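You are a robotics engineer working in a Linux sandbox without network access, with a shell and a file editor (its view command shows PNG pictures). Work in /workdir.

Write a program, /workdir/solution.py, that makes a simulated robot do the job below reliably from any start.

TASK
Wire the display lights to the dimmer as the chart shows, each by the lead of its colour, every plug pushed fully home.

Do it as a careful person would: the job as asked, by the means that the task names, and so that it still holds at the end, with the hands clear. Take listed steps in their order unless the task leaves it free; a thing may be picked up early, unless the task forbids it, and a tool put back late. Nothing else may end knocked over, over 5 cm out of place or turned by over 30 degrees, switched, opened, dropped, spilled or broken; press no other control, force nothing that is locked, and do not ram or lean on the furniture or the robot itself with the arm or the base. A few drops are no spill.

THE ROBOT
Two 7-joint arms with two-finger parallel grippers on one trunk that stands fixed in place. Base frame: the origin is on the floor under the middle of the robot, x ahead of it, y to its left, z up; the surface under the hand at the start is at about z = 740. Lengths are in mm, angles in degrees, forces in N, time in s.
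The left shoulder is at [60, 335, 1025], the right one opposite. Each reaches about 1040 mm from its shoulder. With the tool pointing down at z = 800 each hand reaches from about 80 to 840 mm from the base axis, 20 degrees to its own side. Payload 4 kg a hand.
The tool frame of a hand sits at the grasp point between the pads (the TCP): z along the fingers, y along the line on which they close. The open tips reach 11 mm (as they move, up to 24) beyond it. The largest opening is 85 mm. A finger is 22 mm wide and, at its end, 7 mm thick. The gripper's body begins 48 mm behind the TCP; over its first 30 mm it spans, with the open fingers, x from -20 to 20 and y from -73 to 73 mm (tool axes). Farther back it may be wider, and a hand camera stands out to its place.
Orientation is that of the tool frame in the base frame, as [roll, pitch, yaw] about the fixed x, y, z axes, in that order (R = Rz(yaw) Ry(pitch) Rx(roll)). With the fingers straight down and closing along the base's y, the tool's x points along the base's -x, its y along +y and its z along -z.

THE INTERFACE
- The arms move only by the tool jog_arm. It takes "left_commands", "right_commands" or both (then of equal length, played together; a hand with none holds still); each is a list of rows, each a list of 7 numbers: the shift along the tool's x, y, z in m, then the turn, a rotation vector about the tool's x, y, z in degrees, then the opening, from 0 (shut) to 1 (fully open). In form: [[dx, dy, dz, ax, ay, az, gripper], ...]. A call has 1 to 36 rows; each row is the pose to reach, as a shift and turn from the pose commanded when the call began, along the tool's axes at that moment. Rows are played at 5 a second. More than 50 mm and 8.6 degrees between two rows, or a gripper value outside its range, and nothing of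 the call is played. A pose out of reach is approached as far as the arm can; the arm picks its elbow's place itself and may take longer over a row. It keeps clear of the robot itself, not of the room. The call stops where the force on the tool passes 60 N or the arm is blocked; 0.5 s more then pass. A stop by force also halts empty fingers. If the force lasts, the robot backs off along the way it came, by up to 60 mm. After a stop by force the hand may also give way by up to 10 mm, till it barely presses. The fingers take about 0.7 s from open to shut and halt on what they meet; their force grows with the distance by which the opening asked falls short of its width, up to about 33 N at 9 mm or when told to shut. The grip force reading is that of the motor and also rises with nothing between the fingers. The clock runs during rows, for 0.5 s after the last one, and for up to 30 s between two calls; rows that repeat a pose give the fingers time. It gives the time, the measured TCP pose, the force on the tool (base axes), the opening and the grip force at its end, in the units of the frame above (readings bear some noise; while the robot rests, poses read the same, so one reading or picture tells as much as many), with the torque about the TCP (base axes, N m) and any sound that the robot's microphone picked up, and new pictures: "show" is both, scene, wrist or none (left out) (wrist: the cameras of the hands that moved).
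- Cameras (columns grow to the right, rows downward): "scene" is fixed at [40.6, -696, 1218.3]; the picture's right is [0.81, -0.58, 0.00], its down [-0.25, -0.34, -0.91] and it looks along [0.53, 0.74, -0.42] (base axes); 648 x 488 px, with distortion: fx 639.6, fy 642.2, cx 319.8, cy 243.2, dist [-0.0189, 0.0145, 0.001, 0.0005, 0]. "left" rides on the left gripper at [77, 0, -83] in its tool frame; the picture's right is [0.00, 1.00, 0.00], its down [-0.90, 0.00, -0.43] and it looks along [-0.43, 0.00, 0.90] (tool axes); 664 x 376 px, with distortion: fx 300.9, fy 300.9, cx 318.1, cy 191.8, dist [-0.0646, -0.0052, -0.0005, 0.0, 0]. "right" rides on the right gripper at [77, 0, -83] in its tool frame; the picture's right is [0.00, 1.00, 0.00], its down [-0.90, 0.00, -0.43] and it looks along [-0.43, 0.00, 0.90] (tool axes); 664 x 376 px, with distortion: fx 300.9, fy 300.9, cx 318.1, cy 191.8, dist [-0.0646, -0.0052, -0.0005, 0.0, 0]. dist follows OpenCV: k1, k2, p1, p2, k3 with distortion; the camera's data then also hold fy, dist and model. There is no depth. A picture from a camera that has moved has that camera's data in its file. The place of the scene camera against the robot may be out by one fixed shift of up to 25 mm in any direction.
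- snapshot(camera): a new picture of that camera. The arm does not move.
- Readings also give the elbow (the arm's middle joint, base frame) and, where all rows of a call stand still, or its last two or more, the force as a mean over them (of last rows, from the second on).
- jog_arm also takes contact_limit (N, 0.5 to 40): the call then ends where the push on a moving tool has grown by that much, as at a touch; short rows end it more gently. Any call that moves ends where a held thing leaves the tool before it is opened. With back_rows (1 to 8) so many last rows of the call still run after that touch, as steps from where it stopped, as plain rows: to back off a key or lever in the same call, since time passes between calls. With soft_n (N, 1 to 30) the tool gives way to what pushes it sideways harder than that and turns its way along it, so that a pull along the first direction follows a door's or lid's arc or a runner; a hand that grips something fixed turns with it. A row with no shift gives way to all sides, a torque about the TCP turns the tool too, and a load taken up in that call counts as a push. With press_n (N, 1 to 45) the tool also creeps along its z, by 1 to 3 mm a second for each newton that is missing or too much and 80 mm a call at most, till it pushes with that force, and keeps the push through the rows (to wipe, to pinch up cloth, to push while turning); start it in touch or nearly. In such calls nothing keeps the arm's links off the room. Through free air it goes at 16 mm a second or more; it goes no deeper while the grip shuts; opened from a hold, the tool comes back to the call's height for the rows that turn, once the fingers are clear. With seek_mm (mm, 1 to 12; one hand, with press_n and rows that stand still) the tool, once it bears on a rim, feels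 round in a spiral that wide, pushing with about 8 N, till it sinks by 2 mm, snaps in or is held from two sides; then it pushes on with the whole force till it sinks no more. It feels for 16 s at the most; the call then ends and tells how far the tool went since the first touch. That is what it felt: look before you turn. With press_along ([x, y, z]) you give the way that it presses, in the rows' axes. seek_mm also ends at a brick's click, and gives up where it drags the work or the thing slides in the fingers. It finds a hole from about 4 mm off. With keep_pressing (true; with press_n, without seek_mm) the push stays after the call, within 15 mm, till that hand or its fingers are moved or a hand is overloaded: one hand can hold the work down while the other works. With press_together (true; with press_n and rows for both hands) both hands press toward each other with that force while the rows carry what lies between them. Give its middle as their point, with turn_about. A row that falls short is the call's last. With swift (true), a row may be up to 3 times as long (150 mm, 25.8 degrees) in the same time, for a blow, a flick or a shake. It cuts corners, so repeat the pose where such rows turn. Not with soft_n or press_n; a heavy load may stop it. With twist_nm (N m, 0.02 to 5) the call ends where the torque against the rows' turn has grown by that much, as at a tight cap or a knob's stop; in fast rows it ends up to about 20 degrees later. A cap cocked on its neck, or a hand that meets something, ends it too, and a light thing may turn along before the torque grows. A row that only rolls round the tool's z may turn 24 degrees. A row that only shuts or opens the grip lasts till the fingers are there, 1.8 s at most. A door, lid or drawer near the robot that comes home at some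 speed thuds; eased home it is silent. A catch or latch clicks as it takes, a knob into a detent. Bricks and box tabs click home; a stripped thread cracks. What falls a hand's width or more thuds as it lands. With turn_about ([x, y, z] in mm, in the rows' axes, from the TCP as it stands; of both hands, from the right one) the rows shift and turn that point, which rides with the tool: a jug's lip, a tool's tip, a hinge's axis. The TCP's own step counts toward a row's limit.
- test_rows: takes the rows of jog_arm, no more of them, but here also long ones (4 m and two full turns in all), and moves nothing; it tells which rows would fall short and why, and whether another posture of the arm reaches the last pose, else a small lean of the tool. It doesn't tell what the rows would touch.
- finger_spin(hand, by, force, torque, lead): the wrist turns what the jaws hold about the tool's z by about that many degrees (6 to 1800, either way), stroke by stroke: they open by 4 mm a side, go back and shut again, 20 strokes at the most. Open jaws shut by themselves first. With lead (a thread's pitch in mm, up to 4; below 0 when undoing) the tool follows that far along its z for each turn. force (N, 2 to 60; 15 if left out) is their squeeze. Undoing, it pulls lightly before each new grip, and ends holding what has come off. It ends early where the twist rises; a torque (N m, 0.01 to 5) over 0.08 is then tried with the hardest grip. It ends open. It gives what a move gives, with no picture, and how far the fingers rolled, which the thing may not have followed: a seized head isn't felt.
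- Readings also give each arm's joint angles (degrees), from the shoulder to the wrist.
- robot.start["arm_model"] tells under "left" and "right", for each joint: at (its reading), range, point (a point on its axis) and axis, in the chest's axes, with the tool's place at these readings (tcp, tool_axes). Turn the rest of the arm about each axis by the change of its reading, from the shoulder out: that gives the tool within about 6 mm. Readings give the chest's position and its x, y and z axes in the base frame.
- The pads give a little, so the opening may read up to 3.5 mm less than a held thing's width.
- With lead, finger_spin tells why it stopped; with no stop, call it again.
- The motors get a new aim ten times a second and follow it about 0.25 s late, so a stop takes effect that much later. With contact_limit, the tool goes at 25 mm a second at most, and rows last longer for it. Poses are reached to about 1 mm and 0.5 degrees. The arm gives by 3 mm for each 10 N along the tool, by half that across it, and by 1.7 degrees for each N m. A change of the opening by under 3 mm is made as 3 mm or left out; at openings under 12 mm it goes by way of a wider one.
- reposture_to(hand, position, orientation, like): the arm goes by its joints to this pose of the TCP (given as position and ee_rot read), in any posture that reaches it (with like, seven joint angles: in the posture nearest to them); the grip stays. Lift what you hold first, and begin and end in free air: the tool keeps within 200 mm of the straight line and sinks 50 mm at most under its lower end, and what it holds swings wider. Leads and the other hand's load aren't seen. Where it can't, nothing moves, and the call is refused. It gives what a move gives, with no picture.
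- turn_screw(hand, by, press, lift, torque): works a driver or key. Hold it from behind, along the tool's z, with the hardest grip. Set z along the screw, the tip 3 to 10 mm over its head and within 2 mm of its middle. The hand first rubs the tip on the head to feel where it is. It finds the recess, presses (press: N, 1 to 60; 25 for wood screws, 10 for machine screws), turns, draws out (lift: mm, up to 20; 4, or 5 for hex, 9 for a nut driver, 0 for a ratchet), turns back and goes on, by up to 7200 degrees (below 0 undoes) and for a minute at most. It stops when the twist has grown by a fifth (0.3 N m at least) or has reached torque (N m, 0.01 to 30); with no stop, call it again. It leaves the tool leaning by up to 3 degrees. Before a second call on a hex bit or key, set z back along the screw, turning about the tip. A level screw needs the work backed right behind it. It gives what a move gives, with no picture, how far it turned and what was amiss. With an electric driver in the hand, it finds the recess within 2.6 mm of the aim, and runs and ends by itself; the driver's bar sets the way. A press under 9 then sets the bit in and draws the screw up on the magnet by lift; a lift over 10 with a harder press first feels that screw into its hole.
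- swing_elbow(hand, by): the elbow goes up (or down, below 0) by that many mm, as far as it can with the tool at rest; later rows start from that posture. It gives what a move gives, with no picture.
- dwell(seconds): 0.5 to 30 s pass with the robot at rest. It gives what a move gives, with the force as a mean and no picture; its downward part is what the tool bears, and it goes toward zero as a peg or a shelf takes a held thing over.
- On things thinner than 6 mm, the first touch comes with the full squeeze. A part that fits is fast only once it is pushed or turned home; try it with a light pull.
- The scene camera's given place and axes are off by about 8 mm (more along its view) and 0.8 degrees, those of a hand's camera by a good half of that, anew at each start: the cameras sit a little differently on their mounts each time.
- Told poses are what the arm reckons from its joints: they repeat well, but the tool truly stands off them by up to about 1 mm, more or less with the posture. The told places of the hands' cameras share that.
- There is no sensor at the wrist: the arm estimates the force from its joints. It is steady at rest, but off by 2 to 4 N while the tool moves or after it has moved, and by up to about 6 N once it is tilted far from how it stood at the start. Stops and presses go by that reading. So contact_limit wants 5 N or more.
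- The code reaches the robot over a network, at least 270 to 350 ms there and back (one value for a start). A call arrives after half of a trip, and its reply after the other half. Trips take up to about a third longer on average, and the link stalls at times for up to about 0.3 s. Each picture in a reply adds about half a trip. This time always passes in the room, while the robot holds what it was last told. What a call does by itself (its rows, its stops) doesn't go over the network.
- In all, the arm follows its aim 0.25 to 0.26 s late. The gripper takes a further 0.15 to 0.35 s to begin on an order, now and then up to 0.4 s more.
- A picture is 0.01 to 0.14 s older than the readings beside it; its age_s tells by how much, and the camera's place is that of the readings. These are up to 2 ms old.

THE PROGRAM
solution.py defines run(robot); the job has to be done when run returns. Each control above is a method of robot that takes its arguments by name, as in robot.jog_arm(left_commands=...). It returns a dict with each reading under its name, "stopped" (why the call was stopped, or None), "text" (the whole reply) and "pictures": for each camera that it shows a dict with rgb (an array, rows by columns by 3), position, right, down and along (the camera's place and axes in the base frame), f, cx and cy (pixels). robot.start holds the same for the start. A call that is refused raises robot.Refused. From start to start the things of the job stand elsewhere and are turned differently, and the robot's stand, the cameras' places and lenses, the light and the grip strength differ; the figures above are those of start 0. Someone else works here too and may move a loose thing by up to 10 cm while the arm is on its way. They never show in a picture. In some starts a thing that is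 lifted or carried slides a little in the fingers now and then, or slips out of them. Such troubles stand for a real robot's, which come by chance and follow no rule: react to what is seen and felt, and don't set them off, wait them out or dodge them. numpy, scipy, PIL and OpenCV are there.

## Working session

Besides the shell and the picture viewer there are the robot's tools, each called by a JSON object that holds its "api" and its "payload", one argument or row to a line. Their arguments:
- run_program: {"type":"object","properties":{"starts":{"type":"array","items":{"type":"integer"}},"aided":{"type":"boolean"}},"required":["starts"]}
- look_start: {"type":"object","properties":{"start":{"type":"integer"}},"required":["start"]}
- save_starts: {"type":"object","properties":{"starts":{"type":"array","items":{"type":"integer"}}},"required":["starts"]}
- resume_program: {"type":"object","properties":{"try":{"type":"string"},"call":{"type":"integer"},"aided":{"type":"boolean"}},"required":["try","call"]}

Start 0 reads:
time: 0.0
left_position: [498.8, 216.8, 1047.0]
left_ee_rot: [-179.9, 0.1, -180.0]
left_force: [0.0, 0.0, 0.0]
left_moment: [0.0, 0.0, 0.0]
left_gripper_width: 85.3
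left_finger_force: 0.0
left_joint angles: [-4.2, 22.6, -27.7, 80.8, 10.5, 79.0, 156.3]
left_elbow: [218.0, 348.0, 1413.9]
right_position: [410.7, -207.1, 1089.3]
right_ee_rot: [-180.0, 0.1, 180.0]
right_force: [0.0, 0.0, 0.0]
right_moment: [0.0, 0.0, 0.0]
right_gripper_width: 85.3
right_finger_force: 0.0
right_joint angles: [-32.7, 20.9, -72.9, 88.1, 20.0, 85.7, 139.3]
right_elbow: [176.1, -416.0, 1420.0]
chest position: [-0.0, -0.1, 1024.8]
chest axes: [[1.0, -0.0004, 0.0], [0.0004, 1.0, 0.0], [0.0, 0.0, 1.0]]
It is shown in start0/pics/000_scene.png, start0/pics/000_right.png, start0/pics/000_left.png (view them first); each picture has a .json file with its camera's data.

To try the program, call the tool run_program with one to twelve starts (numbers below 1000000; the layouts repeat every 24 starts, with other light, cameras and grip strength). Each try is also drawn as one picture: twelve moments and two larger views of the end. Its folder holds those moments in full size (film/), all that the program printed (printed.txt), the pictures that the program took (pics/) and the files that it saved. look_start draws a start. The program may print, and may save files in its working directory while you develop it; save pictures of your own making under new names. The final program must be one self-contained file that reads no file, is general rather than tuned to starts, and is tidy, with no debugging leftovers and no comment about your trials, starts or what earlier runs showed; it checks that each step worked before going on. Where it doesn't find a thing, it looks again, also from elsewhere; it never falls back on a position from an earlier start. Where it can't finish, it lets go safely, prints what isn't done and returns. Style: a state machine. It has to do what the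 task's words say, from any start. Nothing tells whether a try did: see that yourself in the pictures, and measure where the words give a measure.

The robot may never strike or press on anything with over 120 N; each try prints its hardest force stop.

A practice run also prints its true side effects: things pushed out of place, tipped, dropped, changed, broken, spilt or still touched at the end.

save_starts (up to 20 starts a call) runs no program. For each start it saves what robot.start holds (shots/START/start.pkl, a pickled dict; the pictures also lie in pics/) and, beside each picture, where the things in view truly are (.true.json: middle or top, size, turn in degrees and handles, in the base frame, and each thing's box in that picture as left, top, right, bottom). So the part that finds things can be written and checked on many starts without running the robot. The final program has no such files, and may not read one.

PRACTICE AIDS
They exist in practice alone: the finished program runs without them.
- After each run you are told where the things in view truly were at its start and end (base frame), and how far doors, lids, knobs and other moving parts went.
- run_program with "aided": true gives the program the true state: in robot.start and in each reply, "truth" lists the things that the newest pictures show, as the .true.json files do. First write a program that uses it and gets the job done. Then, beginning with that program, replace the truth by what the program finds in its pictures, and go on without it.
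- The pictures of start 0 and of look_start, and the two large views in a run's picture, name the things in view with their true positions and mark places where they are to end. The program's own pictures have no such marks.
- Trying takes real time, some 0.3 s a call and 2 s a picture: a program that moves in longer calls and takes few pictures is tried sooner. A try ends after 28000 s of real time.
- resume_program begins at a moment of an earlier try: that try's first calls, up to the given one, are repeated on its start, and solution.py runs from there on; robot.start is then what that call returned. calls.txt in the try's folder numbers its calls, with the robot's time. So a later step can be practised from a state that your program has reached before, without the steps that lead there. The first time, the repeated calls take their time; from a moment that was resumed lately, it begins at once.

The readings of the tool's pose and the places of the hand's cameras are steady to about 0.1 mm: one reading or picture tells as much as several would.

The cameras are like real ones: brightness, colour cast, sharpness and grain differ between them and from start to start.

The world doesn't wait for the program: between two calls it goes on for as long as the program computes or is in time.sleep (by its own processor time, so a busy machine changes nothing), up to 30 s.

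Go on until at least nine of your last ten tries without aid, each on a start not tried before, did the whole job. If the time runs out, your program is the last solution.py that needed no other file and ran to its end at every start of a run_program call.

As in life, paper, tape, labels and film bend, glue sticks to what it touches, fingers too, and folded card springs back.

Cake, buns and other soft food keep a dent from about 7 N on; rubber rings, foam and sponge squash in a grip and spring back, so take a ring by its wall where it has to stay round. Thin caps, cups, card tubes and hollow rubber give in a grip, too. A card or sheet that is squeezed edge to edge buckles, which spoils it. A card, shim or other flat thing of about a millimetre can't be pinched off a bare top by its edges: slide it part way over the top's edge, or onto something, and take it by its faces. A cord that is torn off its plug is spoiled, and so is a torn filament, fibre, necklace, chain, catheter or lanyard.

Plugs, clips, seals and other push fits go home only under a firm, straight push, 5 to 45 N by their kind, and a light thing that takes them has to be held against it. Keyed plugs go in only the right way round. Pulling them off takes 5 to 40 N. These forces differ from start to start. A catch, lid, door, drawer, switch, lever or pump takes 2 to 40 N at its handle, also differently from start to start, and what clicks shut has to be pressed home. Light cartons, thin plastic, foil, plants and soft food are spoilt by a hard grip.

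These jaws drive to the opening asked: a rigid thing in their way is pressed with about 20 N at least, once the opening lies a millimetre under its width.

```bash
cd /workdir; ls -laR . | head -50; cat start0/pics/*.json; nproc; free -g; python3 -c "import sys, numpy, scipy, cv2, PIL; print(sys.version, numpy.__version__, scipy.__version__, cv2.__version__, PIL.__version__)"
```

```text
.:
total 16
drwxr-xr-x  4 agent agent 4096 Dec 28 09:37 .
drwxr-xr-x 22 root  root  4096 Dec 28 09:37 ..
drwxr-xr-x  2 agent agent 4096 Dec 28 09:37 pics
drwxr-xr-x  3 agent agent 4096 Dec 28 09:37 start0

./pics:
total 8
drwxr-xr-x 2 agent agent 4096 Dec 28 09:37 .
drwxr-xr-x 4 agent agent 4096 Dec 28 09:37 ..

./start0:
total 12
drwxr-xr-x 3 agent agent 4096 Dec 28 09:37 .
drwxr-xr-x 4 agent agent 4096 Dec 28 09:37 ..
drwxr-xr-x 2 agent agent 4096 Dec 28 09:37 pics

./start0/pics:
total 1132
drwxr-xr-x 2 agent agent   4096 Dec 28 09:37 .
drwxr-xr-x 3 agent agent   4096 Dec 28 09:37 ..
-rw-r--r-- 1 agent agent    270 Jan  1  1970 000_left.json
-rw-r--r-- 1 agent agent 375319 Jan  1  1970 000_left.png
-rw-r--r-- 1 agent agent    270 Jan  1  1970 000_right.json
-rw-r--r-- 1 agent agent 299885 Jan  1  1970 000_right.png
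-rw-r--r-- 1 agent agent    273 Jan  1  1970 000_scene.json
-rw-r--r-- 1 agent agent 458429 Jan  1  1970 000_scene.png
{"position": [421.2, 216.4, 1130.0], "right": [0.0006, 1.0, -0.0007], "down": [0.9024, -0.0003, 0.431], "along": [0.431, -0.0009, -0.9024], "f": 300.9, "cx": 318.1, "cy": 191.8, "fy": 300.9, "dist": [-0.0646, -0.0052, -0.0005, 0.0, 0], "model": "radial", "age_s": 0.048}{"position": [332.9, -206.9, 1171.4], "right": [0.0009, 1.0, 0.0014], "down": [0.9024, -0.0014, 0.4308], "along": [0.4308, 0.001, -0.9024], "f": 300.9, "cx": 318.1, "cy": 191.8, "fy": 300.9, "dist": [-0.0646, -0.0052, -0.0005, 0.0, 0], "model": "radial", "age_s": 0.049}{"position": [40.6, -696.0, 1218.3], "right": [0.8144, -0.5803, 0.0], "down": [-0.2456, -0.3446, -0.9061], "along": [0.5258, 0.7379, -0.4232], "f": 639.6, "cx": 319.8, "cy": 243.2, "fy": 642.2, "dist": [-0.0189, 0.0145, 0.001, 0.0005, 0], "model": "radial", "age_s": 0.095}2
               total        used        free      shared  buff/cache   available
Mem:               3           0           3           0           0           3
Swap:              0           0           0
3.13.15 (main, Aug  5 2026, 12:25:43) [GCC 15.3.0] 2.3.5 1.16.1 4.12.0 12.3.0
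```

View /workdir/start0/pics/000_scene.png

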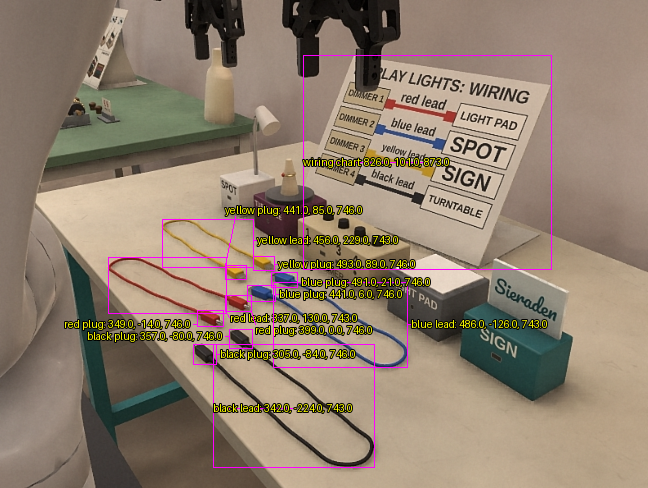

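View /workdir/start0/pics/000_right.png

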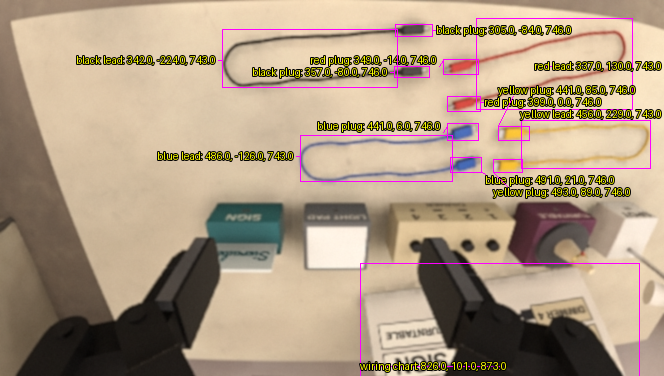

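View /workdir/start0/pics/000_left.png

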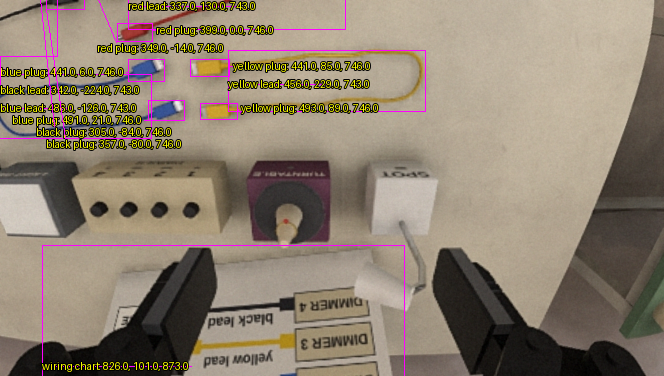

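{"api": "save_starts", "payload": {
  "starts": [0,1,2,3,4,5,6,7,8,9,10,11]
}}

```text
shots/0: start.pkl, pics/000_scene.true.json, pics/000_right.true.json, pics/000_left.true.json
shots/1: start.pkl, pics/000_scene.true.json, pics/000_right.true.json, pics/000_left.true.json
shots/2: start.pkl, pics/000_scene.true.json, pics/000_right.true.json, pics/000_left.true.json
shots/3: start.pkl, pics/000_scene.true.json, pics/000_right.true.json, pics/000_left.true.json
shots/4: start.pkl, pics/000_scene.true.json, pics/000_right.true.json, pics/000_left.true.json
shots/5: start.pkl, pics/000_scene.true.json, pics/000_right.true.json, pics/000_left.true.json
shots/6: start.pkl, pics/000_scene.true.json, pics/000_right.true.json, pics/000_left.true.json
shots/7: start.pkl, pics/000_scene.true.json, pics/000_right.true.json, pics/000_left.true.json
shots/8: start.pkl, pics/000_scene.true.json, pics/000_right.true.json, pics/000_left.true.json
shots/9: start.pkl, pics/000_scene.true.json, pics/000_right.true.json, pics/000_left.true.json
shots/10: start.pkl, pics/000_scene.true.json, pics/000_right.true.json, pics/000_left.true.json
shots/11: start.pkl, pics/000_scene.true.json, pics/000_right.true.json, pics/000_left.true.json
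```

{"api": "look_start", "payload": {
  "start": 1
}}

```text
time: 0.0
left_position: [505.7, 199.5, 1044.7]
left_ee_rot: [180.0, 0.1, 180.0]
left_force: [0.0, 0.0, 0.0]
left_moment: [0.0, 0.0, 0.0]
left_gripper_width: 85.1
left_finger_force: 0.1
left_joint angles: [-9.4, 26.9, -41.1, 78.5, 17.6, 80.9, 148.6]
left_elbow: [242.9, 366.9, 1401.9]
right_position: [432.3, -156.4, 1084.1]
right_ee_rot: [-180.0, 0.0, 180.0]
right_force: [0.0, 0.0, 0.0]
right_moment: [0.0, 0.0, 0.0]
right_gripper_width: 85.1
right_finger_force: 0.1
right_joint angles: [-6.3, 18.5, -43.9, 82.6, 12.8, 84.0, 142.6]
right_elbow: [188.1, -351.0, 1424.9]
chest position: [0.1, -0.1, 1024.5]
chest axes: [[1.0, -0.0004, 0.0], [0.0004, 1.0, 0.0], [0.0, 0.0, 1.0]]
pictures: runs/002_start1/pics/000_scene.png, runs/002_start1/pics/000_right.png, runs/002_start1/pics/000_left.png
```

```bash
cd /workdir; ls -R shots/0 runs; cat shots/0/pics/000_scene.true.json; echo; cat shots/0/pics/000_left.true.json; python3 -c "
import pickle
d=pickle.load(open('shots/0/start.pkl','rb'))
for k,v in d.items():
    if k=='pictures':
        for c,p in v.items(): print(c,{a:(b if a!='rgb' else b.shape) for a,b in p.items()})
    else: print(k,repr(v))
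"
```

```text
runs:
002_start1

runs/002_start1:
pics

runs/002_start1/pics:
000_left.json
000_left.png
000_right.json
000_right.png
000_scene.json
000_scene.png

shots/0:
pics
start.pkl

shots/0/pics:
000_left.json
000_left.png
000_left.true.json
000_right.json
000_right.png
000_right.true.json
000_scene.json
000_scene.png
000_scene.true.json
{"time_s": 0.0, "things": [{"name": "red lead", "centre": [337.0, 130.0, 743.0], "corners": [[344.0, 6.0, 746.0], [394.0, 20.0, 746.0], [328.0, 236.0, 742.0], [293.0, 224.0, 742.0]], "top_z": 746.0, "box": [108, 257, 226, 313]}, {"name": "red plug", "centre": [349.0, -14.0, 746.0], "size": [12.0, 12.0, 46.0], "yaw": -165.0, "tilt": 90, "foot_top_z": [740.0, 752.0], "box": [197, 310, 223, 326]}, {"name": "red plug", "centre": [399.0, 0.0, 746.0], "size": [12.0, 12.0, 46.0], "yaw": -165.0, "tilt": 90, "foot_top_z": [740.0, 752.0], "box": [225, 295, 251, 311]}, {"name": "blue lead", "centre": [486.0, -126.0, 743.0], "corners": [[471.0, -229.0, 742.0], [512.0, -222.0, 742.0], [497.0, 1.0, 746.0], [448.0, -14.0, 746.0]], "top_z": 746.0, "box": [273, 282, 407, 367]}, {"name": "blue plug", "centre": [441.0, 6.0, 746.0], "size": [16.0, 12.0, 46.0], "yaw": 18.0, "tilt": 90, "foot_top_z": [740.0, 752.0], "box": [247, 285, 275, 301]}, {"name": "blue plug", "centre": [491.0, 21.0, 746.0], "size": [16.0, 12.0, 46.0], "yaw": 18.0, "tilt": 90, "foot_top_z": [740.0, 752.0], "box": [271, 272, 297, 287]}, {"name": "yellow lead", "centre": [456.0, 229.0, 743.0], "corners": [[439.0, 106.0, 746.0], [491.0, 110.0, 746.0], [470.0, 331.0, 742.0], [429.0, 331.0, 742.0]], "top_z": 746.0, "box": [162, 219, 253, 267]}, {"name": "yellow plug", "centre": [441.0, 85.0, 746.0], "size": [16.0, 12.0, 46.0], "yaw": -176.0, "tilt": 90, "foot_top_z": [740.0, 752.0],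 "box": [225, 265, 246, 279]}, {"name": "yellow plug", "centre": [493.0, 89.0, 746.0], "size": [16.0, 12.0, 46.0], "yaw": -176.0, "tilt": 90, "foot_top_z": [740.0, 752.0], "box": [253, 256, 274, 270]}, {"name": "black lead", "centre": [342.0, -224.0, 743.0], "corners": [[332.0, -328.0, 742.0], [369.0, -327.0, 742.0], [359.0, -101.0, 746.0], [307.0, -106.0, 746.0]], "top_z": 746.0, "box": [213, 344, 374, 467]}, {"name": "black plug", "centre": [305.0, -84.0, 746.0], "size": [12.0, 12.0, 46.0], "yaw": 4.0, "tilt": 90, "foot_top_z": [740.0, 752.0], "box": [193, 344, 216, 364]}, {"name": "black plug", "centre": [357.0, -80.0, 746.0], "size": [12.0, 12.0, 46.0], "yaw": 4.0, "tilt": 90, "foot_top_z": [740.0, 752.0], "box": [229, 329, 252, 348]}, {"name": "wiring chart", "centre": [826.0, 101.0, 873.0], "size": [420.0, 193.0, 265.0], "yaw": -82.0, "tilt": 0, "foot_top_z": [740.0, 1005.0], "box": [303, 55, 551, 269]}]}
{"time_s": 0.0, "things": [{"name": "red lead", "centre": [337.0, 130.0, 743.0], "corners": [[344.0, 6.0, 746.0], [394.0, 20.0, 746.0], [328.0, 236.0, 742.0], [293.0, 224.0, 742.0]], "top_z": 746.0, "box": [128, -86, 345, 29]}, {"name": "red plug", "centre": [349.0, -14.0, 746.0], "size": [12.0, 12.0, 46.0], "yaw": -165.0, "tilt": 90, "foot_top_z": [740.0, 752.0], "box": [97, -26, 135, -3]}, {"name": "red plug", "centre": [399.0, 0.0, 746.0], "size": [12.0, 12.0, 46.0], "yaw": -165.0, "tilt": 90, "foot_top_z": [740.0, 752.0], "box": [117, 23, 152, 41]}, {"name": "blue lead", "centre": [486.0, -126.0, 743.0], "corners": [[471.0, -229.0, 742.0], [512.0, -222.0, 742.0], [497.0, 1.0, 746.0], [448.0, -14.0, 746.0]], "top_z": 746.0, "box": [-7, 74, 151, 138]}, {"name": "blue plug", "centre": [441.0, 6.0, 746.0], "size": [16.0, 12.0, 46.0], "yaw": 18.0, "tilt": 90, "foot_top_z":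 [740.0, 752.0], "box": [128, 59, 164, 81]}, {"name": "blue plug", "centre": [491.0, 21.0, 746.0], "size": [16.0, 12.0, 46.0], "yaw": 18.0, "tilt": 90, "foot_top_z": [740.0, 752.0], "box": [148, 100, 184, 120]}, {"name": "yellow lead", "centre": [456.0, 229.0, 743.0], "corners": [[439.0, 106.0, 746.0], [491.0, 110.0, 746.0], [470.0, 331.0, 742.0], [429.0, 331.0, 742.0]], "top_z": 746.0, "box": [228, 50, 425, 111]}, {"name": "yellow plug", "centre": [441.0, 85.0, 746.0], "size": [16.0, 12.0, 46.0], "yaw": -176.0, "tilt": 90, "foot_top_z": [740.0, 752.0], "box": [190, 59, 229, 76]}, {"name": "yellow plug", "centre": [493.0, 89.0, 746.0], "size": [16.0, 12.0, 46.0], "yaw": -176.0, "tilt": 90, "foot_top_z": [740.0, 752.0], "box": [200, 103, 237, 119]}, {"name": "black lead", "centre": [342.0, -224.0, 743.0], "corners": [[332.0, -328.0, 742.0], [369.0, -327.0, 742.0], [359.0, -101.0, 746.0], [307.0, -106.0, 746.0]], "top_z": 746.0, "box": [-59, -49, 57, 56]}, {"name": "black plug", "centre": [305.0, -84.0, 746.0], "size": [12.0, 12.0, 46.0], "yaw": 4.0, "tilt": 90, "foot_top_z": [740.0, 752.0], "box": [36, -60, 73, -37]}, {"name": "black plug", "centre": [357.0, -80.0, 746.0], "size": [12.0, 12.0, 46.0], "yaw": 4.0, "tilt": 90, "foot_top_z": [740.0, 752.0], "box": [46, -12, 84, 9]}, {"name": "wiring chart", "centre": [826.0, 101.0, 873.0], "size": [420.0, 193.0, 265.0], "yaw": -82.0, "tilt": 0, "foot_top_z": [740.0, 1005.0], "box": [42, 245, 404, 514]}]}stopped None
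text 'time: 0.0\nleft_position: [498.8, 216.8, 1047.0]\nleft_ee_rot: [-179.9, 0.1, -180.0]\nleft_force: [0.0, 0.0, 0.0]\nleft_moment: [0.0, 0.0, 0.0]\nleft_gripper_width: 85.3\nleft_finger_force: 0.0\nleft_joint angles: [-4.2, 22.6, -27.7, 80.8, 10.5, 79.0, 156.3]\nleft_elbow: [218.0, 348.0, 1413.9]\nright_position: [410.7, -207.1, 1089.3]\nright_ee_rot: [-180.0, 0.1, 180.0]\nright_force: [0.0, 0.0, 0.0]\nright_moment: [0.0, 0.0, 0.0]\nright_gripper_width: 85.3\nright_finger_force: 0.0\nright_joint angles: [-32.7, 20.9, -72.9, 88.1, 20.0, 85.7, 139.3]\nright_elbow: [176.1, -416.0, 1420.0]\nchest position: [-0.0, -0.1, 1024.8]\nchest axes: [[1.0, -0.0004, 0.0], [0.0004, 1.0, 0.0], [0.0, 0.0, 1.0]]'
time 0.0
left_position [498.8, 216.8, 1047.0]
left_ee_rot [-179.9, 0.1, -180.0]
left_force [0.0, 0.0, 0.0]
left_moment [0.0, 0.0, 0.0]
left_gripper_width 85.3
left_finger_force 0.0
left_joint angles [-4.2, 22.6, -27.7, 80.8, 10.5, 79.0, 156.3]
left_elbow [218.0, 348.0, 1413.9]
right_position [410.7, -207.1, 1089.3]
right_ee_rot [-180.0, 0.1, 180.0]
right_force [0.0, 0.0, 0.0]
right_moment [0.0, 0.0, 0.0]
right_gripper_width 85.3
right_finger_force 0.0
right_joint angles [-32.7, 20.9, -72.9, 88.1, 20.0, 85.7, 139.3]
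right_elbow [176.1, -416.0, 1420.0]
chest position [-0.0, -0.1, 1024.8]
chest axes [[1.0, -0.0004, 0.0], [0.0004, 1.0, 0.0], [0.0, 0.0, 1.0]]
scene {'position': array([  40.6, -696. , 1218.3]), 'right': array([ 0.8144, -0.5803,  0.    ]), 'down': array([-0.2456, -0.3446, -0.9061]), 'along': array([ 0.5258,  0.7379, -0.4232]), 'f': 639.6, 'cx': 319.8, 'cy': 243.2, 'fy': 642.2, 'dist': array([-0.0189,  0.0145,  0.001 ,  0.0005,  0.    ]), 'model': 'radial', 'age_s': 0.095, 'rgb': (488, 648, 3)}
right {'position': array([ 332.9, -206.9, 1171.4]), 'right': array([9.0e-04, 1.0e+00, 1.4e-03]), 'down': array([ 0.9024, -0.0014,  0.4308]), 'along': array([ 0.4308,  0.001 , -0.9024]), 'f': 300.9, 'cx': 318.1, 'cy': 191.8, 'fy': 300.9, 'dist': array([-0.0646, -0.0052, -0.0005,  0.    ,  0.    ]), 'model': 'radial', 'age_s': 0.049, 'rgb': (376, 664, 3)}
left {'position': array([ 421.2,  216.4, 1130. ]), 'right': array([ 6.e-04,  1.e+00, -7.e-04]), 'down': array([ 9.024e-01, -3.000e-04,  4.310e-01]), 'along': array([ 4.310e-01, -9.000e-04, -9.024e-01]), 'f': 300.9, 'cx': 318.1, 'cy': 191.8, 'fy': 300.9, 'dist': array([-0.0646, -0.0052, -0.0005,  0.    ,  0.    ]), 'model': 'radial', 'age_s': 0.048, 'rgb': (376, 664, 3)}
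arm_model {'left': {'at': [-4.18, 22.58, -27.73, 80.84, 10.46, 79.02, 156.29], 'range': [[-175.0, 175.0], [-126.0, 126.0], [-175.0, 175.0], [2.0, 145.0], [-175.0, 175.0], [-117.0, 117.0], [-175.0, 175.0]], 'point': [[60.0, 330.0, -128.4], [59.6, 335.4, 0.0], [139.7, 347.6, 194.2], [218.0, 347.7, 389.6], [403.1, 259.5, 351.5], [498.2, 217.5, 331.5], [498.4, 217.2, 164.0]], 'axis': [[0.0, 0.0, -1.0], [-0.0729, 0.9973, 0.0], [0.383, 0.028, 0.9233], [0.364, 0.9141, -0.1787], [0.8992, -0.3949, -0.1886], [0.402, 0.9156, -0.0004], [0.0014, -0.0011, -1.0]], 'slides': [False, False, False, False, False, False, False], 'tcp': [498.6, 217.0, 22.0], 'tool_axes': [[-1.0, -0.0001, -0.0014], [-0.0001, 1.0, -0.0011], [0.0014, -0.0011, -1.0]]}, 'right': {'at': [-32.66, 20.94, -72.9, 88.1, 20.04, 85.68, 139.33], 'range': [[-175.0, 175.0], [-126.0, 126.0], [-175.0, 175.0], [2.0, 145.0], [-175.0, 175.0], [-117.0, 117.0], [-175.0, 175.0]], 'point': [[60.0, -330.0, -128.4], [57.1, -334.5, 0.0], [117.0, -380.5, 196.5], [176.5, -416.4, 395.1], [330.4, -276.3, 381.9], [410.4, -207.3, 374.1], [410.5, -207.1, 206.6]], 'axis': [[0.0, 0.0, 1.0], [0.5396, 0.8419, 0.0], [-0.3009, 0.1929, -0.9339], [-0.5929, 0.7292, 0.3416], [-0.7565, -0.6498, 0.074], [-0.6516, 0.7586, -0.0002], [-0.0011, -0.0007, 1.0]], 'slides': [False, False, False, False, False, False, False], 'tcp': [410.6, -207.0, 64.6], 'tool_axes': [[-1.0, 0.0001, -0.0011], [0.0001, 1.0, 0.0007], [0.0011, 0.0007, -1.0]]}}
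```

View /workdir/runs/002_start1/pics/000_scene.png

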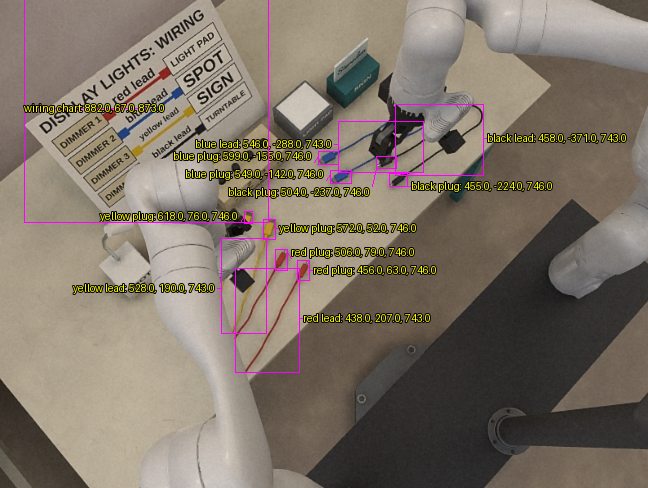

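{"api": "save_starts", "payload": {
  "starts": [12,13,14,15,16,17,18,19,20,21,22,23]
}}

```text
shots/12: start.pkl, pics/000_scene.true.json, pics/000_right.true.json, pics/000_left.true.json
shots/13: start.pkl, pics/000_scene.true.json, pics/000_right.true.json, pics/000_left.true.json
shots/14: start.pkl, pics/000_scene.true.json, pics/000_right.true.json, pics/000_left.true.json
shots/15: start.pkl, pics/000_scene.true.json, pics/000_right.true.json, pics/000_left.true.json
shots/16: start.pkl, pics/000_scene.true.json, pics/000_right.true.json, pics/000_left.true.json
shots/17: start.pkl, pics/000_scene.true.json, pics/000_right.true.json, pics/000_left.true.json
shots/18: start.pkl, pics/000_scene.true.json, pics/000_right.true.json, pics/000_left.true.json
shots/19: start.pkl, pics/000_scene.true.json, pics/000_right.true.json, pics/000_left.true.json
shots/20: start.pkl, pics/000_scene.true.json, pics/000_right.true.json, pics/000_left.true.json
shots/21: start.pkl, pics/000_scene.true.json, pics/000_right.true.json, pics/000_left.true.json
shots/22: start.pkl, pics/000_scene.true.json, pics/000_right.true.json, pics/000_left.true.json
shots/23: start.pkl, pics/000_scene.true.json, pics/000_right.true.json, pics/000_left.true.json
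```

```bash
cd /workdir; mkdir -p tools view; cat > tools/sheet.py <<'EOF'
import sys, pickle, numpy as np, cv2
def load(s): return pickle.load(open(f'/workdir/shots/{s}/start.pkl','rb'))
if __name__=='__main__':
    cam=sys.argv[1]; starts=[int(a) for a in sys.argv[4:]]; cols=int(sys.argv[3])
    ims=[]
    for s in starts:
        im=load(s)['pictures'][cam]['rgb'][...,::-1].copy()
        cv2.putText(im,str(s),(5,25),0,0.9,(0,0,255),2)
        ims.append(im)
    H=max(i.shape[0] for i in ims);W=max(i.shape[1] for i in ims)
    rows=(len(ims)+cols-1)//cols
    out=np.zeros((rows*H,cols*W,3),np.uint8)
    for k,i in enumerate(ims):
        out[k//cols*H:k//cols*H+i.shape[0],k%cols*W:k%cols*W+i.shape[1]]=i
    cv2.imwrite(sys.argv[2],out)
EOF
python3 tools/sheet.py scene view/sc_a.png 3 0 1 2 3 4 5; python3 tools/sheet.py scene view/sc_b.png 3 6 7 8 9 10 11; python3 tools/sheet.py left view/l_a.png 3 0 1 2 3 4 5 6 7 8 9 10 11;  python3 tools/sheet.py right view/r_a.png 3 0 1 2 3 4 5 6 7 8 9 10 11
```

```text
(no output)
```

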